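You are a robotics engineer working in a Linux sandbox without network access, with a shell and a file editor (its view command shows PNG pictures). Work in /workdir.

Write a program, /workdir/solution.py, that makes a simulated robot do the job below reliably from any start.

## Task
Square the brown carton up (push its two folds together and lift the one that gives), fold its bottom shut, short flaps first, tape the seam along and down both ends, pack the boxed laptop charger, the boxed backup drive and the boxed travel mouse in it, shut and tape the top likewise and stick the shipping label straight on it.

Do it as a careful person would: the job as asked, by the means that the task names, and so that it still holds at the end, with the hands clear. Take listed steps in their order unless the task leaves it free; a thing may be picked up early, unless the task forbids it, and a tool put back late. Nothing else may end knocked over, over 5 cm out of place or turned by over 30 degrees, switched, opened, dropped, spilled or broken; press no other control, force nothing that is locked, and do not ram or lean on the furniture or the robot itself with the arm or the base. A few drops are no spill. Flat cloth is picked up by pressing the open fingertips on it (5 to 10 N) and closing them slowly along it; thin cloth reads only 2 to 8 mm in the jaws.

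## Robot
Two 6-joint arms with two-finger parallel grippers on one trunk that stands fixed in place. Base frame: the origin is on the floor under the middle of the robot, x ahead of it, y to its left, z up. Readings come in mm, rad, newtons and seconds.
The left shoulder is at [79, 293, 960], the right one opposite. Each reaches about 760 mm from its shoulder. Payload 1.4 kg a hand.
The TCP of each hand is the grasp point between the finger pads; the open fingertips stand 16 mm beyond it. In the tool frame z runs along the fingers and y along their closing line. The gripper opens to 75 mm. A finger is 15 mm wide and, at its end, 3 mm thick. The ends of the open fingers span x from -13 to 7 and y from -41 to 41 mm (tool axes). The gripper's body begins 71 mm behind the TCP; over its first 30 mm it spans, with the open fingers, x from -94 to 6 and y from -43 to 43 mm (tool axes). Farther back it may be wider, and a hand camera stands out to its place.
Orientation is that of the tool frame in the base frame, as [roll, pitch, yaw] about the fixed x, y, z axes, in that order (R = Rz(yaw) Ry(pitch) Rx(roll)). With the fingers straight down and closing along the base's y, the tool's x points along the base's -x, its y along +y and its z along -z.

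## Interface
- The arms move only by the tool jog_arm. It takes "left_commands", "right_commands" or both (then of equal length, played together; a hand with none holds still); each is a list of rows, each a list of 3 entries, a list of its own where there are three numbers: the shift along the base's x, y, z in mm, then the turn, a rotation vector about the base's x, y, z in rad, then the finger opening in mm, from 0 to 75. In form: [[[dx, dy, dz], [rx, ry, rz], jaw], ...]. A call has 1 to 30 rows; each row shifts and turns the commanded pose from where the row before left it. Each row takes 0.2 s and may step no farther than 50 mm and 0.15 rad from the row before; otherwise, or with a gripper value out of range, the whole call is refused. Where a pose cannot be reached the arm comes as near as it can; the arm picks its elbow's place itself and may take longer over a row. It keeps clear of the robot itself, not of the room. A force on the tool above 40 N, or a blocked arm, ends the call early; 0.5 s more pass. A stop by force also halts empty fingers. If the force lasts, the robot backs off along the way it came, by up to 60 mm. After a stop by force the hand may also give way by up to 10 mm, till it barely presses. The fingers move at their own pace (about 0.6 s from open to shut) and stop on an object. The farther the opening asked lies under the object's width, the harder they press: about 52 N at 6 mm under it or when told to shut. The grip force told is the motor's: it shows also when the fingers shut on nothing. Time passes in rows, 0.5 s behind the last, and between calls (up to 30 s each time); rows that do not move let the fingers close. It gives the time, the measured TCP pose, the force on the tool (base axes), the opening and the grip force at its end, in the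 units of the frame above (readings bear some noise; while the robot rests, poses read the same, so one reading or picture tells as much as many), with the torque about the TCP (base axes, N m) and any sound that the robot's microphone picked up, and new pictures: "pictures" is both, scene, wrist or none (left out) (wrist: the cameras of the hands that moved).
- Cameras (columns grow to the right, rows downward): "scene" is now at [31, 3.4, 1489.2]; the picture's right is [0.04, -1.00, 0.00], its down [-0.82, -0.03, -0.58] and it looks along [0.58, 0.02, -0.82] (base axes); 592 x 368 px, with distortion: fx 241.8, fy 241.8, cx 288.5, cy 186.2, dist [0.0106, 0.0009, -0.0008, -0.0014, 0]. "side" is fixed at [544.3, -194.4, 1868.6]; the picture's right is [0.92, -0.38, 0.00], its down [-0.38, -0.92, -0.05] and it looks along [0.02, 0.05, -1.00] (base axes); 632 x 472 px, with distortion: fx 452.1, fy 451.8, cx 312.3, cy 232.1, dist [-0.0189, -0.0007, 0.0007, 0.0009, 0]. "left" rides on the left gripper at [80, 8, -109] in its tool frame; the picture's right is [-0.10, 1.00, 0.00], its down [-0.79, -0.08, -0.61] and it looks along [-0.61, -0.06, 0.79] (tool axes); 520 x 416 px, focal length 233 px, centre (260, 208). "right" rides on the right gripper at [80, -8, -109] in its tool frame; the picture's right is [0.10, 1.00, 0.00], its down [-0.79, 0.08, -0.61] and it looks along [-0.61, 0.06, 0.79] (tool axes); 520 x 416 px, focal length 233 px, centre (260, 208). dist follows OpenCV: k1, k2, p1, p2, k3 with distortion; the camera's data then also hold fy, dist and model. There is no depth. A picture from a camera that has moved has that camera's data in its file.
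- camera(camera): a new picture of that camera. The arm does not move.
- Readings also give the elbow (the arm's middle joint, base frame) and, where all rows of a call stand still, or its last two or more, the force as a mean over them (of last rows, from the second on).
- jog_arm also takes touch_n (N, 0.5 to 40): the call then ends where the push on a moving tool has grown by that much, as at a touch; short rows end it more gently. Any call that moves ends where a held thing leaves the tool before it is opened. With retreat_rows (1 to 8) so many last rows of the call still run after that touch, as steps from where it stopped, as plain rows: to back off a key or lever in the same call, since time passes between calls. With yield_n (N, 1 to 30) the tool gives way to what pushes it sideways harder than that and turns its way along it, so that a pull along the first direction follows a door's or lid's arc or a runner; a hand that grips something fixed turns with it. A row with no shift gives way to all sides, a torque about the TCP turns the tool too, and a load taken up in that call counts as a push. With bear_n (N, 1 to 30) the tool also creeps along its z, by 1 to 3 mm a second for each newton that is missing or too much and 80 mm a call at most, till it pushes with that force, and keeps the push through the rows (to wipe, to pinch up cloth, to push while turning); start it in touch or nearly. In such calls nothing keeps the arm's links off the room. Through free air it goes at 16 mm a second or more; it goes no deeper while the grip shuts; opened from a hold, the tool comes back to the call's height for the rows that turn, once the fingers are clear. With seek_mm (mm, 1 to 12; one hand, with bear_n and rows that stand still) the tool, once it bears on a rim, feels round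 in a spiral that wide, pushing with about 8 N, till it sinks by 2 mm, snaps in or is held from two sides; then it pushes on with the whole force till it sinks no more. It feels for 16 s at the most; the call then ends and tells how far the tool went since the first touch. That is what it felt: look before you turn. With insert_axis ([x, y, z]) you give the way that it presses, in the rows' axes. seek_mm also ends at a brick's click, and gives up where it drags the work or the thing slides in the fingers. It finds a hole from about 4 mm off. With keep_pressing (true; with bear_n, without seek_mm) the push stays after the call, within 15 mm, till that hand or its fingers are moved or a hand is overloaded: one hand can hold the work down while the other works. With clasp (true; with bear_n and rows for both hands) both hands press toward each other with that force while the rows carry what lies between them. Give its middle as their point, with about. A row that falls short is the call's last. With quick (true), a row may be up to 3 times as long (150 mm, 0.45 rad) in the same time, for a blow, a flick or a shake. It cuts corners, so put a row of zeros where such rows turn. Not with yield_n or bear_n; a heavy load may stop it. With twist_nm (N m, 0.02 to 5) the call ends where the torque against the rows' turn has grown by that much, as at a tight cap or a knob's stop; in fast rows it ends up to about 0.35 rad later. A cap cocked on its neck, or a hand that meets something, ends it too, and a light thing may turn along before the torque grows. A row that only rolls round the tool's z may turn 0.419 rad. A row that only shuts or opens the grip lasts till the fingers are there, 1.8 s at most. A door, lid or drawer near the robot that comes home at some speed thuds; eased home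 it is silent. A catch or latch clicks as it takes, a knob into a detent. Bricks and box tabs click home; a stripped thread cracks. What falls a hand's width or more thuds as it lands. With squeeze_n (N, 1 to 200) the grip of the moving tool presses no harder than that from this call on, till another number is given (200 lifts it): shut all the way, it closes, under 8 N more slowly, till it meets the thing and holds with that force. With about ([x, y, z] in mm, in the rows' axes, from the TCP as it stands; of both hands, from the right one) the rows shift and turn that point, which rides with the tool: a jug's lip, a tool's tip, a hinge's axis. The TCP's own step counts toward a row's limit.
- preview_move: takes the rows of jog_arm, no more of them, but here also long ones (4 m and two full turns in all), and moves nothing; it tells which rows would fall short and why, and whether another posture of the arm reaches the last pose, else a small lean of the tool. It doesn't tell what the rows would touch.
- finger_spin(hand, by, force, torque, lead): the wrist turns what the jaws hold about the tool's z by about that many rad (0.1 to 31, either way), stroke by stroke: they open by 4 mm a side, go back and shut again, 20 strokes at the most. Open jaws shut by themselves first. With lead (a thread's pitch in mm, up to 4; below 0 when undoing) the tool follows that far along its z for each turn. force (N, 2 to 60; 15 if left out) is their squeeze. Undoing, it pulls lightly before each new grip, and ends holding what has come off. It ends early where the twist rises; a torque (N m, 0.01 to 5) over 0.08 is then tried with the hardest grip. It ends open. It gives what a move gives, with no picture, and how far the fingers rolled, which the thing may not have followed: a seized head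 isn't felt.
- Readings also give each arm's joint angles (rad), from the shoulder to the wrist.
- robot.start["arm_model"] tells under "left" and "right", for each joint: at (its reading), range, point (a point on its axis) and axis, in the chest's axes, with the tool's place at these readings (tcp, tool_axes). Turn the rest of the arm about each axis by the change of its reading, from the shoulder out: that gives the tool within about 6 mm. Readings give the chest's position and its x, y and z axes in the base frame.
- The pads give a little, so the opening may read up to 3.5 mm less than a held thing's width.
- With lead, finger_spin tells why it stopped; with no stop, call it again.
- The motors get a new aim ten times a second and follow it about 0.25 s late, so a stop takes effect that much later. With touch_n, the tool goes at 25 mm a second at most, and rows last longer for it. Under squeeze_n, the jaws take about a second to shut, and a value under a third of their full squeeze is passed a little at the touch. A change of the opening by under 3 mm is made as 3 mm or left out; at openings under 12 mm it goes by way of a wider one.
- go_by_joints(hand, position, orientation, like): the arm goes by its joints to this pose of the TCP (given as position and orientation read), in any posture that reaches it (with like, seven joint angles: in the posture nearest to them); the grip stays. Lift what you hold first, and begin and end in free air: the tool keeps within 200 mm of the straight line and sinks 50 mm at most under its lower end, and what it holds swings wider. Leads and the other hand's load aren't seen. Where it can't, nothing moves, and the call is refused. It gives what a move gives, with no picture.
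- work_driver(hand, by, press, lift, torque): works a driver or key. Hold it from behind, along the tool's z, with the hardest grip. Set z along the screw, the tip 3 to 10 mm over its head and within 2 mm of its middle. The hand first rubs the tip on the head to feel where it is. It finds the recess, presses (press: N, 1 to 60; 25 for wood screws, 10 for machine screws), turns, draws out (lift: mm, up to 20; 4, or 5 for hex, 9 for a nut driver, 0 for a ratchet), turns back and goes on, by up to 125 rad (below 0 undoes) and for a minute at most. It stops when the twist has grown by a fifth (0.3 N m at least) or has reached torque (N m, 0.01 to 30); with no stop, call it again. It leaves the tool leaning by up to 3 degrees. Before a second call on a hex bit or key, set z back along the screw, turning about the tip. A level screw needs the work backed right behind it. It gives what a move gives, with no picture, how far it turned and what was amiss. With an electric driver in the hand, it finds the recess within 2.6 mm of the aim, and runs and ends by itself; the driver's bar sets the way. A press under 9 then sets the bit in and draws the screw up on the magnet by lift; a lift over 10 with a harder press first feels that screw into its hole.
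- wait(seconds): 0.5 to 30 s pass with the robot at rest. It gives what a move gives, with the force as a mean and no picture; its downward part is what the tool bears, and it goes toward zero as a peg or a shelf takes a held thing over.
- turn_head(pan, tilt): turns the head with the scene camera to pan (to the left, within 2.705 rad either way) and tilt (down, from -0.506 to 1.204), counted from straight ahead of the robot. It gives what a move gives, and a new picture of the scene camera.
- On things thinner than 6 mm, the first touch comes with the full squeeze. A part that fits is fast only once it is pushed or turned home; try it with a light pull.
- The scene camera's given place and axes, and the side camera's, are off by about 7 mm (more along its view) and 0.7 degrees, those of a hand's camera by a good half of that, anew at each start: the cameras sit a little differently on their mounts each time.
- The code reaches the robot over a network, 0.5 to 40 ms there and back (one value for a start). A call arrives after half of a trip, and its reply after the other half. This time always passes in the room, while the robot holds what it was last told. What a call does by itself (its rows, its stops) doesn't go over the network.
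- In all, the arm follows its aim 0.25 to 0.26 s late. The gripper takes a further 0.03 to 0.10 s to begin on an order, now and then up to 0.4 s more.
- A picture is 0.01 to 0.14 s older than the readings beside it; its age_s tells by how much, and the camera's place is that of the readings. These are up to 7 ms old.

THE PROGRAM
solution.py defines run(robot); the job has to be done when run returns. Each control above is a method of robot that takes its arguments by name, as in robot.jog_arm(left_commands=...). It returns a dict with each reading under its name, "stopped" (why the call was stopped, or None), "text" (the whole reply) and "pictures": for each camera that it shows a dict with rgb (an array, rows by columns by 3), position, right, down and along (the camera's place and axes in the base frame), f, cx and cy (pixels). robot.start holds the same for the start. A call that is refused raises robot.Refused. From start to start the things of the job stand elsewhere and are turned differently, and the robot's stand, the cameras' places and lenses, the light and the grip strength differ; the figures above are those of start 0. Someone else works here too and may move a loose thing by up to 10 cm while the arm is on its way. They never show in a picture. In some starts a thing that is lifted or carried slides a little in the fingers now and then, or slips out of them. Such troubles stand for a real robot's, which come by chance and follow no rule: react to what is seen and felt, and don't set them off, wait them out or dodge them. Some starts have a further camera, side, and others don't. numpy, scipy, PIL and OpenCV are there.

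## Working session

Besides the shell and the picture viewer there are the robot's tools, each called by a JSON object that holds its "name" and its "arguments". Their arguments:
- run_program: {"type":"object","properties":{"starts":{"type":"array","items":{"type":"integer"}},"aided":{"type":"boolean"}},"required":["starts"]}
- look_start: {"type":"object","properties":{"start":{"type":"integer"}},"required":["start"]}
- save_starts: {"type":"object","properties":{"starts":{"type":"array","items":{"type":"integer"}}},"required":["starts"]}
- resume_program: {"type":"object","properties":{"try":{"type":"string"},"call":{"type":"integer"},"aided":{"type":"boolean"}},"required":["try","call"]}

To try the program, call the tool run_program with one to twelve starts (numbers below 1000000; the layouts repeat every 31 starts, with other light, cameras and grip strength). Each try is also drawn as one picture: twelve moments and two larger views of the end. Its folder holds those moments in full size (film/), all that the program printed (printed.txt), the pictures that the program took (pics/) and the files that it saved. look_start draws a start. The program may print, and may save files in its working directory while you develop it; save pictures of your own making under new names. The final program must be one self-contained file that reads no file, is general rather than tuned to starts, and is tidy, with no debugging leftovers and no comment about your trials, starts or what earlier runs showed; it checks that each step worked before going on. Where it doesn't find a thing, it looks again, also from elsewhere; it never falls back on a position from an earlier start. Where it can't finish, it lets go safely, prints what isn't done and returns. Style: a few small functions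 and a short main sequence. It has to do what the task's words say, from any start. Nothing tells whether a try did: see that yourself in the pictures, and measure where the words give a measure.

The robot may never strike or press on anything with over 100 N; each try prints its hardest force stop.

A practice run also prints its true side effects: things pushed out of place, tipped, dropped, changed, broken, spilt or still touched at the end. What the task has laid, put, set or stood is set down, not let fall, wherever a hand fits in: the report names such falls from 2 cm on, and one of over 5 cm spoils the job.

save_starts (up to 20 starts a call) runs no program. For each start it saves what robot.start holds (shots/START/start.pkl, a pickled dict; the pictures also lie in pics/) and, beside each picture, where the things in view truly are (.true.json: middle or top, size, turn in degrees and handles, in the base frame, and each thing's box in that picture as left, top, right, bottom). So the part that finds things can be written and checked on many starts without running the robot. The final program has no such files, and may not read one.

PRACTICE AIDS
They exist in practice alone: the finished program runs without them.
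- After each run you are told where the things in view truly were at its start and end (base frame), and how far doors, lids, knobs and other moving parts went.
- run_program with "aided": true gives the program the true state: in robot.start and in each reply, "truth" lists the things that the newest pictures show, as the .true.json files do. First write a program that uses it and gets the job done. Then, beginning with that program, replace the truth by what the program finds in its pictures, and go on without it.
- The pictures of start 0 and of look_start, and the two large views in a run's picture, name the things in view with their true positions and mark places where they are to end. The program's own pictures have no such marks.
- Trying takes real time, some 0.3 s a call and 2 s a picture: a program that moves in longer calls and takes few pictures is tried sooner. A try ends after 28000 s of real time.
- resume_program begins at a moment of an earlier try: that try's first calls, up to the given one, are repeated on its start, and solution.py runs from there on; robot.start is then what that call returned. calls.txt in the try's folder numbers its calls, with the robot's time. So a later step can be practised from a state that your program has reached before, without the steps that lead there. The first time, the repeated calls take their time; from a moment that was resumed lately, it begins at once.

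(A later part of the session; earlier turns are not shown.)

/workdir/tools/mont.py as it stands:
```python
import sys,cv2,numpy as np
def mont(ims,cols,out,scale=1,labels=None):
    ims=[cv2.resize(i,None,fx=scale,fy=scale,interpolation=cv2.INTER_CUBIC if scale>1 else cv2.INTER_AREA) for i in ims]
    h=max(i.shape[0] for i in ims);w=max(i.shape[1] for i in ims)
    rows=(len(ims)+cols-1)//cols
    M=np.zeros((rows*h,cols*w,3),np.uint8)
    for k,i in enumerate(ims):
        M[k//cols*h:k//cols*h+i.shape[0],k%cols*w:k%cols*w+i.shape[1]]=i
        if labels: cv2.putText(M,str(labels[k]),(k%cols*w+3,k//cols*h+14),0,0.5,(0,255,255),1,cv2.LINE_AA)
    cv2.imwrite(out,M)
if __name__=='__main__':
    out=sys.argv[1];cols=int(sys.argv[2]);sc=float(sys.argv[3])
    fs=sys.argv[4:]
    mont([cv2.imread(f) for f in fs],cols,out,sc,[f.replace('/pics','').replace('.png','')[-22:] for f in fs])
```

```bash
cd /workdir; sed -n '/RETRY taping/,$p' runs/155_start77/log.txt | grep -E "#" | cut -c1-110 | head -30; python3 tools/mont.py /tmp/o.png 2 1.4 $(ls runs/155_start77/film/11*) $(ls runs/155_start77/pics/*right.png | tail -4 | head -1); grep -h RELOCATE runs/1[2-5]*/log.txt | cut -c1-150 | head -20
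```

```text
   # RETRY taping
   # ease right 25 (15, 45, 0)
   # pin gun 0.82 0.18 [ 800.1 -423.6  117.2] 0
   # fit glance carton 0.51 [ 466.2 -173.8  130.5    0.3   87.6   88.2   89.9   89.4] ERR along -2.6 across -2
   # ease right -291 (117, 90, 0)
   # ease right -105 (0, 20, -120)
   # ease right -28 (-9, 26, 0)
   # RETRY gun the right hand finds no room
   # ease right 25 (16, 45, 0)
   # pin gun 0.82 0.17 [ 800.3 -423.7  117.2] 0
   # ease right -291 (117, 90, 0)
   # ease right -106 (0, 20, -120)
   # ease right -29 (-9, 26, 0)
   # RETRY gun the right hand finds no room
   # ease right 25 (16, 45, 0)
   # pin gun 0.19 0.18 [ 834.3 -336.3  114.3] 1
   # ease right 25 (0, 55, 0)
   # pin gun 0.78 0.16 [ 800.3 -423.9  117.2] 0
   # ease right -291 (117, 90, 0)
   # ease right -106 (0, 20, -120)
   # ease right -29 (-9, 26, 0)
   # RETRY gun the right hand finds no room
   # ease right 25 (16, 45, 0)
   # pin gun 0.81 0.18 [ 800.3 -423.8  117.3] 0
   # ease right -292 (117, 90, 0)
   # ease right -106 (0, 20, -120)
   # ease right -29 (-9, 26, 0)
   # RETRY gun the right hand finds no room
   # ease right 25 (16, 45, 0)
   # pin gun 0.82 0.19 [ 800.3 -423.9  117.2] 0
   # RELOCATE [ 462.7 -175.6  133.    -3.8   -0.8   38.3   -6.    -4.2] [ 505.  -180.   185.    -3.8   -0.8   38.3   -6.    -4.2]
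   # RELOCATE [649.2  62.1 -92.9] [155.  245.  -88.9]
   # RELOCATE [ 441.5 -170.5  -93.4   87. ] [ 475.  -215.   -93.4   87. ]
```

View /tmp/o.png

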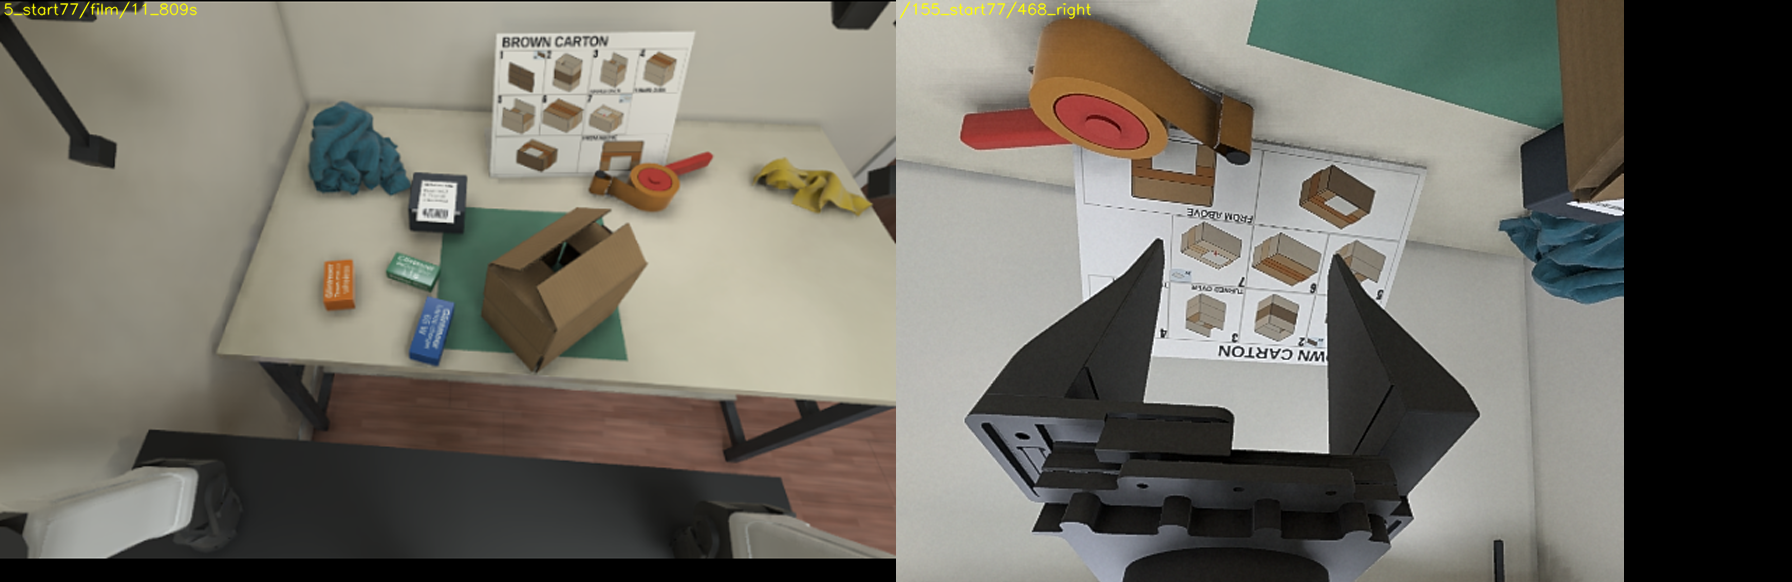

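```bash
cd /workdir; ls; wc -l src/*.py; ls runs | tail -5
```

```text
__pycache__
backup
build
pics
runs
shots
solution.py
src
start0
tools
v
   156 src/10_base.py
   342 src/20_sight.py
   110 src/30_things.py
   199 src/40_arms.py
   162 src/45_plan.py
   222 src/50_survey.py
   175 src/60_gun.py
    80 src/61_slide.py
   161 src/62_square.py
   298 src/64_flaps.py
   224 src/66_tape.py
    69 src/68_turn.py
   111 src/70_pack.py
    97 src/72_label.py
    29 src/90_main.py
  2435 total
155_start77
156_start68
157_start76
158_start76
159_start76
```

```bash
cd /workdir; cat src/66_tape.py
```

```text
# ---------------------------------------------------------------- taping

END_WALL, TAPE_DOWN = LONG / 2 + BOARD + 12, -47.0
ROLLER_PUSH, WALL_HOLD = 6.0, 27.0
UPRIGHT_POSTURES = [[-30, 7, 121, -14, 62, -12], [-38, -6, 134, -20, 70, -8], [-44, -16, 142, -22, 60, -12]]


def held_shape(slip):
    """The roll and the hub of a gun that has slid along the jaws and pivoted between them, about the grasp point."""
    axes = turn(Y, slip[1])
    return gun_solids(slip[0] * X - axes @ HANDLE, *axes.T[:2])[:2]


def seat_of(bot):
    """The hand's axes and its grasp point in the axes of the gun, as that now sits in the jaws."""
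    slide, pivot = bot.seat['gun']
    return turn(Y, -pivot) @ WORK_GRASP, HANDLE - slide * turn(Y, -pivot) @ X


def check_seat(bot):
    """Fit the gun's place in the jaws to a picture from its hand; tells whether the picture shows it there."""
    view, before = bot.snap('right'), deepcopy(bot.seat)
    view.joints, view.told = None, [WORK_GRASP @ part for part in bot.mounts['right']]
    fit = refine(bot.seat, [view], (30, 20, 12, 7, 4, 4))['gun']
    bot.note('seat', round(fit, 2), bot.seat['gun'], bot.robot.truth.get('red tape gun', {}).get('tilt'))
    if fit < 0.15:
        bot.seat = before
    bot.seat.loosen('gun', [10, 8])
    bot.loads['right'] = gun_load(*seat_of(bot))
    return bot.seat is not before


def roller_aim(bot, along, height, tilt, force=ZERO):
    """The gun upright over the seam, its roller's axis so far along the carton and over its top.

    At tilt 0 the gun points straight down; with a negative tilt its handle leads the way.
    """
    pose, (grasp, handle) = bot.belief['carton'], seat_of(bot)
    ahead = level(pose[2])
    x, y = mix(-Z, ahead, tilt), mix(-ahead, -Z, tilt)
    point = on_bench(pose, rim(bot) + BOARD / 2 + height) + along * ahead
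    return Aim(point, np.column_stack([x, y, np.cross(x, y)]) @ grasp, None, force, (ROLLER - handle) @ grasp)


def gun_tilt(along, height):
    return np.interp(along, [-100, 0, 100], [18 if height < 0 else 10, 0, -57])


def gun_outline(bot, aim):
    return tcp_of(aim) + bot.loads['right'].bulk @ aim.tool.T


def gun_walls(bot, aim):
    """The held gun as obstacles."""
    grasp, handle = seat_of(bot)
    axes, parts = aim.tool @ grasp.T, [(np.mean(part, 1), np.ptp(part, 1) / 2) for part in GUN_PARTS]
    return [(*faces(slab('red', tcp_of(aim) + axes @ (middle - handle - half * Z), *(axes * half * [1, 1, 2]).T)), False)
            for middle, half in parts]


class Roller:
    """Steers the gun's roller over the carton; lead makes up for the arm's lag, shift for the carton's place."""

    def __init__(self, bot):
        self.bot, self.shift, self.lead = bot, ZERO, ZERO

    def aim(self, along, height, tilt, force):
        aim = roller_aim(self.bot, along, height, tilt, force)
        return aim._replace(point=aim.point + self.shift + self.lead)

    def to(self, along, height, out=ZERO, push=ROLLER_PUSH, within=20):
        """Bring the roller to a place; out is the normal of the face that it presses on."""
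        bot = self.bot
        for gain in (0.6, 0.6, 0.4, 0.3, 0.3, 0.3):
            self.lead = self.lead - (self.lead @ out) * out
            aim = self.aim(along, height, gun_tilt(along, height), -push * out)
            bot.move(6, right=aim)
            miss = bot.where('right', aim.at).point - aim.point + self.lead
            m = level(bot.belief['carton'][2]); F = np.array([m, np.cross(m, Z), Z])  # DEV
            bot.note(along, height, 'miss', *[np.round(F @ v).astype(int) for v in (miss, self.lead, self.shift, bot.force('right'))])
            if abs(miss @ out) > 14 or np.linalg.norm(miss) > 30:
                raise Trouble('the roller has left its track')
            self.shift = self.shift + 0.7 * (miss @ out) * out
            self.lead = np.clip(self.lead - gain * miss, -25, 25)
            if np.linalg.norm(miss) < within:
                return
        if np.linalg.norm(miss) > within + 8:
            raise Trouble('the roller does not come to its place')

    def lay(self, places, out, rips, ease_off=True):
        """Roll through places on a face; the tape is heard to rip off its roll as it sticks."""
        self.bot.heard.clear()
        for place, push in [(places[0], 3), *product(places, [ROLLER_PUSH])] + [(places[-1], 3)] * ease_off:
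            self.to(*place, out, push)
        self.bot.note('heard', self.bot.heard)
        if self.bot.heard.count('rip') < rips:
            raise Trouble('the tape does not stick')

    def cut(self, out):
        """Tilt the gun on the far end till its blade parts the tape."""
        self.bot.heard.clear()
        for tilt in (-50, -44, -39, -35, -31):
            self.bot.move(6, right=self.aim(END_WALL, TAPE_DOWN, tilt, -ROLLER_PUSH * out))
            if 'snap' in self.bot.heard:
                self.bot.move(10, right=[self.aim(END_WALL + off, TAPE_DOWN, tilt, ZERO) for off, tilt in ((8, tilt), (30, -57))])
                return
        raise Trouble('the tape is not cut')


def hold_beside_seam(bot):
    """Move the left hand off the seam, to press on the far flap out of the gun's way."""
    heading = bot.belief['carton'][2]
    passes = [roller_aim(bot, along, 13, gun_tilt(along, 13)) for along in (-30, 20, 60, 100)]
    passes += [roller_aim(bot, END_WALL + off, height, tilt) for off, height, tilt in
               ((0, 0, -57), (0, TAPE_DOWN, -57), (0, TAPE_DOWN, -35), (30, TAPE_DOWN, -57))]
    spots = (Aim(on_flap(bot, FAR, 90, 18, along, 2), reaching(heading - off, slope, roll), 0)
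             for along in (35, 55, 15) for slope in (40, 30, 50) for off in (220, 210, 230, 200, 190) for roll in (-45, -90, 0))
    spot = choose(bot, 'left', ([spot] * len(passes) for spot in spots),
                  [scene_with(bot, {}, range(4)) + gun_walls(bot, aim) for aim in passes], passes, 14)[0]
    withdraw(bot, 'left')
    bot.move(left=[spot._replace(point=spot.point + 70 * Z), spot._replace(point=spot.point + 10 * Z)])
    bot.move(5, left=spot)
    bear_down(bot, 10)


def bear_down(bot, force):
    bot.move(left=bot.shifted('left', force=-force * Z))


def skimming(bot, joints):
    """The hand turned as at these joint angles, at the height that keeps its gun just clear of the bench."""
    aim = aim_of('right', joints)
    return aim._replace(point=aim.point + (BENCH + 35 - gun_outline(bot, aim)[:, 2].min()) * Z)


def gun_swing(bot):
    """Aims that carry the gun from its parking place to the carton's right end, and raise it upright on the way."""
    ends = gun_aim(inboard(bot, PARKING, 85), seat_of(bot)[0]), roller_aim(bot, -160, 50 - rim(bot), 0)
    start, end = (inverse('right', tcp_of(aim), aim.tool)[0] for aim in ends)
    walls = obstacles(bot, ['gun'])
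    ways = ([skimming(bot, joints) for joints in [*np.linspace(start, upright, 7), *np.linspace(upright, end, 5)[1:]]]
            for upright in np.radians(UPRIGHT_POSTURES))
    way, least = best_of(ways, lambda aims: (clearance(gun_outline(bot, aim), walls) for aim in aims[2:-1]), 20)
    bot.note('swing', round(least), way[6].point)
    return way


def bring_gun(bot, tolerances):
    """Stand the gun off the carton's right end; if it has slid far in the fingers by then, lay it down again."""
    park_gun(bot)
    grip_gun(bot, WORK_GRASP)
    bot.seat = Belief()
    bot.seat.set('right', 0, HEAD_SIGMA)
    bot.seat.set('gun', 0, [2, 0.3], held_shape)
    check_seat(bot)
    bot.move(right=gun_swing(bot))
    if not check_seat(bot) or abs(bot.seat['gun']).max() > next(tolerances):
        put_gun_by(bot)
        raise Trouble('the tape gun slides in the fingers')


def put_gun_by(bot):
    bot.move(hold=0, right=gun_swing(bot)[::-1])
    lay_gun(bot, seat_of(bot)[0], inboard(bot, PARKING, 85))


def take_gun_away(bot):
    above = BENCH + rim(bot) + 60 - bot.aims['right'].point[2]
    bot.move(right=[bot.shifted('right', above * Z, force=ZERO), roller_aim(bot, 0, 75, -10), roller_aim(bot, -150, 70, -5)])
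    put_gun_by(bot)


def run_tape(bot):
    """While the left hand holds the long flaps, tape up the right end, along the seam and down the left end."""
    along, roller = level(bot.belief['carton'][2]), Roller(bot)
    bot.move(15, right=[roller_aim(bot, -END_WALL - off, TAPE_DOWN, 18) for off in (28, 8)])
    bear_down(bot, WALL_HOLD)
    roller.to(-END_WALL - 6, TAPE_DOWN, within=5)
    roller.lay([(-END_WALL, height) for height in np.linspace(TAPE_DOWN, -13, 5)], -along, 2)
    roller.to(-END_WALL - 1, 8)
    bear_down(bot, 12)
    check_carton(bot)
    check_seat(bot)
    roller.shift = ZERO
    roller.to(-END_WALL + 5, 18, within=5)
    roller.to(-97, 18, within=6)
    roller.lead = roller.lead - (roller.lead @ along) * along
    roller.lay([(place, 13) for place in range(-95, -30, 10)], Z, 2)
    hold_beside_seam(bot)
    roller.lay([(place, 13) for place in range(-30, 91, 10)], Z, 4, ease_off=False)
    if all(succeeds(roller.to, 100, 13, Z, push) for push in (ROLLER_PUSH, 3)):
        roller.to(104, 17)
        roller.to(END_WALL - 2, 14, within=4)
    roller.to(END_WALL + 5, -4, within=4)
    bear_down(bot, WALL_HOLD)
    roller.lay([(END_WALL, height) for height in np.linspace(-10, TAPE_DOWN, 5)], along, 2)
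    roller.cut(along)


def tape_once(bot):
    """Fetch the gun, tape the seam, and clear both hands away; tells whether the tape is on."""
    persist(bot, 'gun', ['right'], bring_gun, iter((10, 10, 13, 16, 20, 25)), tries=6)
    taped = succeeds(run_tape, bot)
    if not taped and bot.loads['right'].weight:
        bear_down(bot, 15)
        succeeds(partial(bot.move, 10, right=bot.shifted('right', 130 * Z, force=ZERO)))
    withdraw(bot, 'left')
    go(bot, 'left', REST)
    if not (bot.loads['right'].weight and succeeds(take_gun_away, bot)):
        recover(bot, 'gun', ['right'])
    return taped


def tape_seam(bot):
    for _ in range(4):
        if tape_once(bot):
            return watch_carton(bot, [8, 8, 4, 1, 1, 1, 1, 1])
        bot.note('RETRY taping')
        believe_flaps(bot, {NEAR: 68, FAR: 68})
        watch_carton(bot, [15, 15, 6, 1, 1, 1, 20, 20])
        press_until_shut(bot)
    raise Trouble('the tape does not go on')
```

```bash
cd /workdir; cat src/50_survey.py
```

```text
# ---------------------------------------------------------------- finding things

LOOKOUTS = {
    'left': [[-0.03, 0.17, 2.35, -0.34, 1.0, -1.58], [0.64, 0.64, 1.41, 0.59, 0.81, -1.64],
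             [0.65, 1.04, 0.84, 0.46, 1.23, 0.03], [1.21, 0.63, 1.3, 1.11, 2.16, -1.3],
             [0.98, 1.06, 0.77, 0.91, 2.31, -1.88], [1.0, 1.0, 0.81, 1.01, 2.31, 1.01],
             [0.66, 0.42, 1.81, 0.23, 1.72, 1.69], [0.4, -0.5, 2.54, 0.35, 1.58, 0.11],
             [0.03, 0.64, 1.8, 1.19, 0.57, 1.04]],
    'right': [[0.24, 0.37, 1.76, 0.7, 1.55, 0.54], [0.57, 1.12, 0.78, 1.3, 0.82, 0.99],
              [0.09, 0.38, 1.93, 0.4, 0.84, 1.42], [0.79, 0.51, 1.96, -0.41, 2.04, 1.45],
              [-0.49, -0.04, 2.5, -0.18, 1.44, 0.9], [-0.36, -0.24, 2.64, 0.09, 0.91, -0.82],
              [0.2, 0.77, 1.14, 1.11, 0.85, -1.86], [-0.37, 0.2, 1.89, 1.07, 1.54, -1.78],
              [0.94, 0.85, 1.26, 0.44, 2.17, -1.37]]}


def look_around(bot):
    """Pictures from the head, and from each hand in postures that span its joints."""
    bot.travel(left=REST, right=REST)
    views = [bot.snap('scene')]
    for hand in HANDS:
        for joints in LOOKOUTS[hand]:
            bot.travel(**{hand: np.array(joints)})
            views.append(bot.snap(hand))
        bot.travel(**{hand: REST})
    return views


ROUGHLY = (40, 28, 20, 14)
SOUGHT = {
    'mat': ([mat_shape], range(-45, 45, 3)),
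    'carton': ([flat_shape], range(-150, 30, 3)),
    'gun': ([gun_shape, overturned_shape, on_edge_shape], range(-180, 180, 6)),
    'feeder': ([feeder_shape], range(-174, 0, 6)),
    **{name: ([partial(item_shape, name)], range(0, 180, 6)) for name in ITEMS}}


def taken_places(bot, name):
    """Where an item is not sought: at the gun and the carton, whose tape has an item's colour."""
    return [(bot.belief[other], radius) for other, radius in (('gun', 70), ('carton', 120))
            if name in ITEMS and other in bot.belief.slots]


def likeliest(bot, views, name):
    """The shape, pose and score with which a thing shows best."""
    shapes, turns = SOUGHT[name]
    return max(((shape, *search(views, shape, turns, taken=taken_places(bot, name))) for shape in shapes),
               key=lambda found: found[2])


def find(bot, views, name, least=0.33):
    """Search the pictures for a thing, and believe it to be where it shows best; tells whether it does show."""
    shape, pose, score = likeliest(bot, views, name)
    bot.note('find', name, pose, round(score, 2), SOUGHT[name][0].index(shape))
    if score > least:
        bot.belief.set(name, pose, [10, 10, 6], shape)
    return score > least


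def pin_down(bot, views, name):
    """Believe a thing to have the shape and pose whose outline fits the pictures best; tells whether any does fit."""
    (_, pose, score), trials = likeliest(bot, views, name), []
    for shape in SOUGHT[name][0]:
        belief = deepcopy(bot.belief)
        belief.set(name, pose, [15, 15, 12], shape)
        refine(belief, views, ROUGHLY, [name], rough=True)
        trials.append((refine(belief, views, (14, 9, 6, 4), ['mat', name])[name], belief))
    fit, belief = max(trials, key=lambda trial: trial[0])
    bot.note('pin', name, round(fit, 2), round(score, 2), belief[name], SOUGHT[name][0].index(belief.shapes[name]))
    if score > (0.1 if fit > 0.45 else 0.33):
        bot.belief = belief
    return bot.belief is belief


def front_edge(view):
    """The inward normal and the offset of the bench's front edge."""
    grid = bench_grid(0, 5)[18:80, 80:210]
    votes = sum(view.sample(view.masks[colour], grid) for colour in ('bench', 'mat', 'card')).ravel() - 0.5
    options = []
    for heading in range(-60, 61):
        depths = grid.reshape(-1, 3) @ level(heading)
        order = np.argsort(-depths)
        sums = np.cumsum(votes[order])
        options.append((sums.max(), heading, depths[order][sums.argmax()]))
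    _, heading, offset = max(options)
    return level(heading), offset + 9


def inboard(bot, pose, margin):
    """The pose, moved ahead if need be to lie a margin behind the bench's edge."""
    normal, offset = bot.edge
    return pose + max(0, offset + margin - on_bench(pose) @ normal) / normal[0] * X


def survey(bot):
    views = look_around(bot)
    for camera in CAMERAS:
        bot.bench_colours[camera] = np.median([v.bench_colour() for v in views if v.camera == camera], 0)
    for view in views:
        view.classify(bot.bench_colours[view.camera])
    if not any([find(bot, views[:1], name, 0.1) for name in ('mat', 'carton')]):
        raise Trouble('the bench is not in sight')
    refine(bot.belief, views, (32, 24, 16, 10, 6), rough=True)
    missing = [name for name in SOUGHT if name not in bot.belief.slots and not find(bot, views, name)]
    refine(bot.belief, views, (12, 8, 6, 4, 4))
    bot.edge = front_edge(views[0])
    bot.note('edge', round(heading_of(bot.edge[0])), round(bot.edge[1]), 'errs', bot.errs())
    for name in missing:
        seek(bot, name)
    bot.fixtures = [(*faces(leaflet_space(bot.belief, bot.edge[0])), False)]


def seek(bot, name, hands=HANDS):
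    """Look for a loose thing from the head, and from the free hands: where it seems to be, then all over the bench."""
    near = on_bench(bot.belief[name] if name in bot.belief.slots else bot.where(hands[0]).point)
    places, visited = [near] + [on_bench(place) for place in ((480, -500), (480, -170), (480, 160), (300, -600))], []
    for hand in hands:
        go(bot, hand, REST)
        bot.anchor(hand)
    views = [bot.snap('scene')]
    while len(visited) < 7:
        _, pose, score = likeliest(bot, views, name)
        spots = [spot for spot in [on_bench(pose)] * int(score > 0.15) + places
                 if all(np.linalg.norm(spot - other) > 60 for other in visited)]
        if not spots:
            break
        visited.append(spots[0])
        hand = min(hands, key=lambda hand: np.linalg.norm(spots[0] - shoulder(hand)))
        if succeeds(look_at, bot, hand, spots[0], 5):
            views.append(bot.snap(hand))
            go(bot, hand, REST)
        if pin_down(bot, views, name):
            return
    raise Trouble(f'the {name} is not to be found')


def look_at(bot, hand, target, needed=-8):
    plans = pointing_at(hand, target, 260)
    go(bot, hand, choose(bot, hand, plans, [obstacles(bot)], [bot.where(other_hand(hand))], needed=needed)[0])


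def refit(bot, views, name, reaches, names=None, least=0.13):
    """Fit a thing to some views, roughly first if only some things count; if it then shows badly, search for it."""
    pose, before = bot.belief[name], deepcopy(bot.belief)
    if names:
        refine(bot.belief, views, ROUGHLY, [name], rough=True)
    if refine(bot.belief, views, reaches, names)[name] > least:
        return

    def hull(place):
        solids = before.shapes[name](np.r_[place, pose[3:]])
        corners = np.vstack([solid.corners for solid in solids])
        return [Solid(solids[0].colour, np.vstack([corners, corners * [1, 1, 0] + BENCH * Z]))]
    for view in views:
        view.place(before)
    bot.belief = deepcopy(before)
    bot.belief.mean[before.slots[name][:3]] = search(views, hull, pose[2] + np.arange(-60, 61, 4))[0]
    bot.belief.loosen(name, np.pad([15, 15, 8], (0, len(pose) - 3)))
    bot.note('RELOCATE', pose, bot.belief[name])
    refine(bot.belief, views, ROUGHLY, [name], rough=True)
    if refine(bot.belief, views, reaches, names)[name] < 0.3:
        bot.belief = before


def watch_carton(bot, slack):
    """Look at the carton from the head and from both hands."""
    bot.belief.loosen('carton', slack)
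    for hand in HANDS:
        go(bot, hand, REST)
    views = [bot.snap('scene')]
    for hand in HANDS:
        look_at(bot, hand, on_bench(bot.belief['carton'], 90))
    refit(bot, views + [bot.snap(hand) for hand in HANDS], 'carton', (10, 6, 4, 4), ['mat', 'carton'], 0.28)


def glance(bot, cameras, name, slack, reaches=(16, 10, 6, 4)):
    """Correct the belief about a thing that may have moved by about slack, by pictures from where the hands are."""
    bot.belief.loosen(name, slack)
    refit(bot, [bot.snap(camera) for camera in cameras], name, reaches)


def confirm(bot, name, hand):
    """Make sure that a loose thing is still where it was, and correct the belief."""
    views, before = [bot.snap(camera) for camera in ('scene', hand)], bot.belief[name]
    pose, score = search(views, bot.belief.shapes[name], SOUGHT[name][1], before, taken_places(bot, name))
    bot.note('confirm', name, round(score, 2), before, pose)
    if score < 0.25 or np.hypot(*(pose - before)[:2]) > 18 or abs(wrap(pose[2] - before[2], 180)) > 14:
        raise Trouble(f'the {name} has been moved')
    bot.belief.loosen(name, [4, 4, 3])
    refine(bot.belief, views, (14, 9, 6, 4))


def let_go(bot, hand):
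    """Lower what the hand holds till it rests, open the fingers, and draw back."""
    bot.aims[hand] = bot.where(hand)
    if bot.loads[hand].weight and bot.gap(hand) > 8:
        for _ in range(40):
            if (not succeeds(partial(bot.move, 5, options=GENTLY, **{hand: bot.shifted(hand, -15 * Z)}))
                    or bot.where(hand).point[2] > bot.aims[hand].point[2] + 14):
                break
    bot.loads[hand], bot.aims[hand] = Load(), bot.where(hand)
    if bot.aims[hand].point[2] < BENCH + 300:
        succeeds(bot.grip, hand, min(75, bot.gap(hand) + 15))
        succeeds(partial(bot.move, 15, **{hand: slid_off(bot.shifted(hand, 15 * Z))}))


def recover(bot, name, hands):
    for hand in hands:
        let_go(bot, hand)
    seek(bot, name, hands)


def persist(bot, name, hands, step, *arguments, tries=4):
    """Do a step with a loose thing; after a trouble let go, look for the thing, and try again."""
    for _ in range(tries - 1):
        try:
            return step(bot, *arguments)
        except Trouble as trouble:
            bot.note('RETRY', name, trouble)
            recover(bot, name, hands)
    return step(bot, *arguments)
```

```bash
cd /workdir; cat src/10_base.py src/40_arms.py
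```

```text
"""Square up a flat carton, shut and tape its bottom, pack it, shut and tape its top, label it.

Lengths are in mm, forces in N, angles in degrees (joint angles and rotation vectors in rad).
"""
import re
from collections import namedtuple
from contextlib import suppress
from copy import deepcopy
from functools import cache, partial
from itertools import cycle, groupby, product

import cv2
import numpy as np
from scipy.ndimage import binary_fill_holes
from scipy.spatial.distance import cdist
from scipy.spatial.transform import Rotation

X, Y, Z = np.eye(3)
ZERO = np.zeros(3)
HANDS = ('left', 'right')
CAMERAS = ('scene', *HANDS)
BENCH, ROOM_LEFT = 740.0, 480.0


class Trouble(Exception):
    """A step did not work."""


class NoRoom(Trouble):
    """No way was found to make a move, and nothing has moved."""


def succeeds(step, *arguments):
    try:
        step(*arguments)
    except Trouble:
        return False
    return True


# ---------------------------------------------------------------- geometry

def unit(v):
    return np.asarray(v, float) / np.linalg.norm(v)


def rot(vector):
    return cv2.Rodrigues(np.asarray(vector, float))[0]


def rotvec(matrix):
    return Rotation.from_matrix(matrix).as_rotvec()


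def turn(axis, degrees):
    return rot(np.asarray(axis) * np.radians(degrees))


def mix(a, b, degrees):
    """Direction a, swung by an angle toward the perpendicular direction b."""
    return a * np.cos(np.radians(degrees)) + b * np.sin(np.radians(degrees))


def level(heading):
    return mix(X, Y, heading)


def heading_of(v):
    return np.degrees(np.arctan2(v[1], v[0]))


def wrap(degrees, period=360):
    return (degrees + period / 2) % period - period / 2


def on_bench(p, height=0.0):
    return np.array([p[0], p[1], BENCH + height])


def frame(fingers, camera_side):
    """Tool frame with the fingers along one direction and the camera toward another."""
    z = unit(fingers)
    x = unit(camera_side - z * (z @ camera_side))
    return np.column_stack([x, np.cross(z, x), z])


def reaching(heading, slope, roll=0.0):
    """Tool frame whose fingers point along a heading and down by a slope, camera below."""
    ahead = level(heading)
    return frame(mix(ahead, -Z, slope), mix(-Z, -ahead, slope)) @ turn(Z, roll)


# ---------------------------------------------------------------- the arms' build

JOINT_MIN = np.array([-2.583, -1.536, 0.035, -1.536, 0.035, -2.059])
JOINT_MAX = np.array([3.019, 2.059, 3.054, 1.536, 3.107, 2.059])
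JOINT_SWEEP = np.array([450, 300, 300, 250, 200, 100])
STIFFNESS = np.array([330e3, 400e3, 280e3, 14e3, 12e3, 10e3])
LINKS = np.array([[0, 0, 0], [20, 0, 0], [20, 0, 264], [265, 0, 324], [339, 0, 324],
                  [374.3, 0, 324], [505.3, 0, 280.0]])
LINK_WEIGHTS, FLEX = [0, 0, 12, 5, 4.5, 8, 3], 1.05e-6
SIDE = {'left': 1, 'right': -1}
TIP = np.array([-3, 0, 16.0])


def shoulder(hand):
    return np.array([60, 300 * SIDE[hand], 960.0])


def forward(hand, joints):
    """Points on the six joint axes and the TCP, the tool frame, and the axes."""
    side = SIDE[hand]
    points = LINKS + shoulder(hand)
    axes = np.array([-side * Z, Y, Y, Y, side * Z, -side * X])
    tool = np.column_stack([-Z, Y, X])
    for j, angle in enumerate(joints - np.array([0, 0, np.pi / 2, 0, np.pi / 2, 0])):
        step = rot(axes[j] * angle)
        points[j + 1:] = points[j] + (points[j + 1:] - points[j]) @ step.T
        axes[j + 1:] = axes[j + 1:] @ step.T
        tool = step @ tool
    return points, tool, axes


def inverse(hand, tcp, tool):
    """Joint angles for a pose, and the room (degrees, or mm / 2 of reach) left to the limits."""
    side = SIDE[hand]
    wrist = tcp - tool @ [44, 0, 166.3] - shoulder(hand)
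    swing = np.arctan2(wrist[1], wrist[0])
    local = rot(-swing * Z) @ tool
    pitch = np.arctan2(-local[2, 2], local[0, 2])
    pitch += 2 * np.pi * (pitch < -2)
    yaw = np.arcsin(np.clip(local[1, 2], -1, 1))
    out = np.hypot(wrist[0], wrist[1]) - 20 - 74 * np.cos(pitch)
    up = wrist[2] + 74 * np.sin(pitch)
    upper, fore, span = 264, np.hypot(245, 60), np.hypot(out, up)
    bend = np.arccos(np.clip((span ** 2 + upper ** 2 - fore ** 2) / (2 * span * upper), -1, 0.996))
    lift = np.arctan2(out, up) - bend
    dip = np.arctan2(upper * np.cos(lift) - up, out - upper * np.sin(lift)) + np.arctan2(60, 245)
    rest = (rot(pitch * Y) @ rot(yaw * Z)).T @ local
    joints = np.array([-side * swing, lift, dip - lift + np.pi / 2, pitch - dip,
                       np.pi / 2 + side * yaw, -side * np.arctan2(rest[2, 1], rest[1, 1])])
    room = np.degrees(min((joints - JOINT_MIN).min(), (JOINT_MAX - joints).min()))
    return joints, min(room, (upper + fore - span) / 2)


def droop(hand, joints):
    """How far the links bend under their own weight, as joint angles."""
    points, _, axes = forward(hand, joints)
    moments = np.cross(points[None] - points[:6, None], -Z) * np.triu([LINK_WEIGHTS] * 6)[..., None]
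    return FLEX * (axes * moments.sum(1)).sum(1)


def true_arm(hand, joints, errors):
    """Like forward, for an arm whose errors are six joint offsets and a shift."""
    points, tool, axes = forward(hand, joints + errors[:6] + droop(hand, joints))
    return points + errors[6:9], tool, axes


# ---------------------------------------------------------------- moving the arms

Aim = namedtuple('Aim', 'point tool jaw force at', defaults=(None, ZERO, TIP))
Aim.__doc__ = 'The tool point at goes to point and exerts force there; jaw None leaves the grip.'
Load = namedtuple('Load', 'weight middle bulk', defaults=(0.0, ZERO, ZERO[None]))
Load.__doc__ = 'What a hand holds: its weight, its middle and points that outline it, in the tool frame.'
GIVE, GENTLY = np.r_[[0.28] * 3, [0.03] * 3], {'touch_n': 14}
REST = np.array([0.0, -0.3, 1.35, 0.55, 1.57, 0.0])


def tcp_of(aim):
    return aim.point - aim.tool @ aim.at


def aim_of(hand, joints):
    points, tool, _ = forward(hand, joints)
    return Aim(points[-1] + tool @ TIP, tool)


def backed(aim, distance, jaw=None):
    return aim._replace(point=aim.point - distance * aim.tool[:, 2], jaw=jaw)


def between(a, b, share):
    start = tcp_of(a) + a.tool @ b.at
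    return Aim(start + share * (b.point - start), rot(share * rotvec(b.tool @ a.tool.T)) @ a.tool,
               b.jaw, a.force + share * (b.force - a.force), b.at)


class Bot:
    """The robot, with its arms' errors taken out as far as the pictures have shown them."""

    def __init__(self, robot):
        self.robot, self.reply, self.rested, self.belief = robot, robot.start, None, Belief()
        self.belief.set('scene', 0, HEAD_SIGMA)
        self.mounts, self.sent, self.aims, self.bench_colours = {}, {}, {}, {}
        self.jaws, self.heard, self.homes, self.edge = dict.fromkeys(HANDS, 75.0), [], {}, None
        self.loads, self.adrift, self.fixtures, self.seat = dict.fromkeys(HANDS, Load()), set(), [], None
        for hand in HANDS:
            self.belief.set(hand, 0, ARM_SIGMA)
            self.take_up(hand)
            self.aims[hand] = self.where(hand)
            (tcp, tool), (eye, axes) = self.sent[hand], camera_pose(robot.start['pictures'][hand])
            self.mounts[hand] = tool.T @ (eye - tcp), tool.T @ axes

    def take_up(self, hand):
        """Note that the hand's commanded pose is now the measured one."""
        self.sent[hand] = (np.array(self.reply[hand + '_position'], float),
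                           Rotation.from_euler('xyz', self.reply[hand + '_orientation']).as_matrix())

    def anchor(self, hand):
        """Command the hand's present goal anew as an absolute pose; it has to be in free air."""
        tcp, tool = self.sent[hand]
        with suppress(self.robot.Refused):
            self.reply = self.robot.go_by_joints(
                hand=hand, position=tcp.tolist(), orientation=Rotation.from_matrix(tool).as_euler('xyz').tolist(),
                like=list(self.reply[hand + '_joint angles']))
            self.adrift.discard(hand)

    def readings(self, hand):
        return np.delete(self.reply[hand + '_joint angles'], 2)

    def joints(self, hand):
        """The joint readings, less what the links give under load."""
        return self.readings(hand) - GIVE * (inverse(hand, *self.sent[hand])[0] - self.readings(hand))

    def where(self, hand, at=TIP):
        points, tool, _ = true_arm(hand, self.joints(hand), self.belief[hand])
        return Aim(points[-1] + tool @ at, tool, at=at)

    def gap(self, hand):
        return self.reply[hand + '_finger_gap']

    def force(self, hand):
        return np.array(self.reply.get(hand + '_mean force', self.reply[hand + '_contact_force']))

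    def shifted(self, hand, shift=ZERO, **changes):
        return self.aims[hand]._replace(point=self.aims[hand].point + shift, **{'jaw': None, **changes})

    def command(self, hand, aim):
        """The joint command that brings the true tool to the aim, bearing its force and load."""
        errors = self.belief[hand]
        joints = inverse(hand, tcp_of(aim) - errors[6:9], aim.tool)[0]
        points, _, axes = forward(hand, joints)
        weight, middle, _ = self.loads[hand]
        moments = (np.cross(aim.point - points[:6], aim.force)
                   + np.cross(tcp_of(aim) + aim.tool @ middle - points[:6], weight * Z))
        bearing = (1 + GIVE) * (axes * moments).sum(1) / STIFFNESS
        return joints - errors[:6] - droop(hand, joints) + bearing

    def move(self, speed=25, swing=0.11, hold=1, options={}, **paths):
        """Move the named hands in step, on straight lines through an aim or a list of aims."""
        paths = {hand: path if isinstance(path, list) else [path] for hand, path in paths.items()}
        stages = []
        for goals in zip(*paths.values()):
            legs = [(hand, self.aims[hand], goal) for hand, goal in zip(paths, goals)]
            count = int(max(max(np.linalg.norm(b.point - between(a, b, 0).point) / speed,
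                                np.linalg.norm(rotvec(b.tool @ a.tool.T)) / swing,
                                np.linalg.norm(b.force - a.force) / 4) for _, a, b in legs) + 0.999) or 1
            stages += [{hand: (self.command(hand, between(a, b, (k + 1) / count)), b.jaw) for hand, a, b in legs}
                       for k in range(count)]
            self.aims.update(zip(paths, goals))
        self.play(stages, hold, **options)

    def arrive(self, hand, aim, speed=10):
        """Move to an aim, and lead the command on by what the joints' friction has left; gives that lead."""
        self.move(speed, options=GENTLY, **{hand: aim})
        lead = np.clip(0.8 * (aim.point - self.where(hand, aim.at).point), -8, 8)
        if np.linalg.norm(lead) > 2:
            self.move(options=GENTLY, **{hand: self.shifted(hand, lead)})
        return lead

    def follow(self, hand, aims):
        """Push through some aims, leading the command on where the hand lags sideways; gives its last miss."""
        lead = ZERO
        for aim in aims:
            self.move(10, **{hand: aim._replace(point=aim.point + lead)})
            miss = self.where(hand, aim.at).point - aim.point
            lead = np.clip(lead - 0.6 * miss * [1, 1, 0], -12, 12)
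        return miss

    def travel(self, hold=1, **goals):
        """Move the named hands through free air by their joints, to aims or joint angles."""
        legs = {}
        for hand, goal in goals.items():
            goal = goal if isinstance(goal, Aim) else aim_of(hand, goal)
            legs[hand] = inverse(hand, *self.sent[hand])[0], self.command(hand, goal), goal.jaw
            self.aims[hand] = goal
        count = int(max(abs(b - a) @ [9, 6, 6, 5, 5, 4] for a, b, _ in legs.values()) * 0.8) + 2
        shares = (1 - np.cos(np.pi * np.arange(1, count + 1) / count)) / 4 + np.arange(1, count + 1) / count / 2
        self.play([{hand: (a + share * (b - a), jaw) for hand, (a, b, jaw) in legs.items()} for share in shares], hold)

    def grip(self, hand, jaw, squeeze=200):
        self.move(hold=3 if squeeze == 200 else 7, options={'squeeze_n': squeeze}, **{hand: self.shifted(hand, jaw=jaw)})
        return self.gap(hand)

    def rows_to(self, stage):
        """The rows that lead each hand on to a joint command and an opening."""
        changes = {}
        for hand, (joints, jaw) in stage.items():
            points, tool, _ = forward(hand, np.clip(joints, JOINT_MIN + 0.005, JOINT_MAX - 0.005))
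            changes[hand] = points[-1] - self.sent[hand][0], rotvec(tool @ self.sent[hand][1].T)
            self.sent[hand] = points[-1], tool
            self.jaws[hand] = self.jaws[hand] if jaw is None else float(jaw)
        parts = int(max(max(np.linalg.norm(shift) / 49, np.linalg.norm(spin) / 0.147)
                        for shift, spin in changes.values())) + 1
        return [{hand: [(shift / parts).tolist(), (spin / parts).tolist(), self.jaws[hand]]
                 for hand, (shift, spin) in changes.items()}] * parts

    def play(self, stages, hold, **options):
        """Send stages of joint commands.

        A call that is cut short is a trouble, unless open jaws only lost touch or a pose was just out of reach.
        """
        rows = [(k, row) for k, stage in enumerate(stages + stages[-1:] * hold) for row in self.rows_to(stage)]
        for first in range(0, len(rows), 30):
            commands = {hand + '_commands': [row[hand] for _, row in rows[first:first + 30]] for hand in stages[0]}
            self.reply = self.robot.jog_arm(pictures='none', **options, **commands)
            stop, text = self.reply['stopped'], self.reply['text']
            self.heard += re.findall(r'\w+', ' '.join(re.findall(r'heard: (.*)', text)))
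            if not stop and 'out of reach' not in text:
                continue
            halted = HANDS if stop else stages[0]
            for hand in halted:
                self.take_up(hand)
            self.adrift.update(() if stop else halted)
            lost = re.search(r'row (\d+) \((\w+) hand\): the held thing left', stop or '')
            short = re.search(r'row (\d+): [^;]*; short by ([\d.]+) mm', text)
            if lost and self.jaws[lost[2]] > 0:
                self.note('harmless', stop)
                kept = {hand: (self.command(hand, self.aims[hand]), None) for hand in halted}
                done = min(rows[first + int(lost[1]) - 1][0], len(stages) - 1)
                return self.play([kept | stage for stage in stages[done:]], hold, **options)
            if short and not stop and float(short[2]) < 25:
                self.note('SHORT', short[0])
                left = stages[rows[first + int(short[1]) - 1][0] + 1:]
                return left and self.play(left, hold, **options)
            self.aims |= {hand: self.where(hand) for hand in halted}
            if lost:
                self.loads[lost[2]], self.jaws[lost[2]] = Load(), 15.0
            raise Trouble(stop or 'a pose is out of reach')

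    def snap(self, camera):
        """A view from a camera, once the soft joints have come to rest."""
        if self.reply is not self.rested:
            self.reply = self.rested = self.robot.wait(seconds=0.8)
        picture = self.robot.camera(camera=camera)['pictures'][camera]
        if camera == 'scene':
            view = View(camera, picture)
        else:
            view = View(camera, picture, self.joints(camera), self.mounts[camera])
        view.place(self.belief)
        for hand in set(HANDS) - {camera}:
            view.hide(balls(hand, self.where(hand), self.gap(hand))[0], RADII)
        if camera in self.bench_colours:
            view.classify(self.bench_colours[camera])
        return view
```

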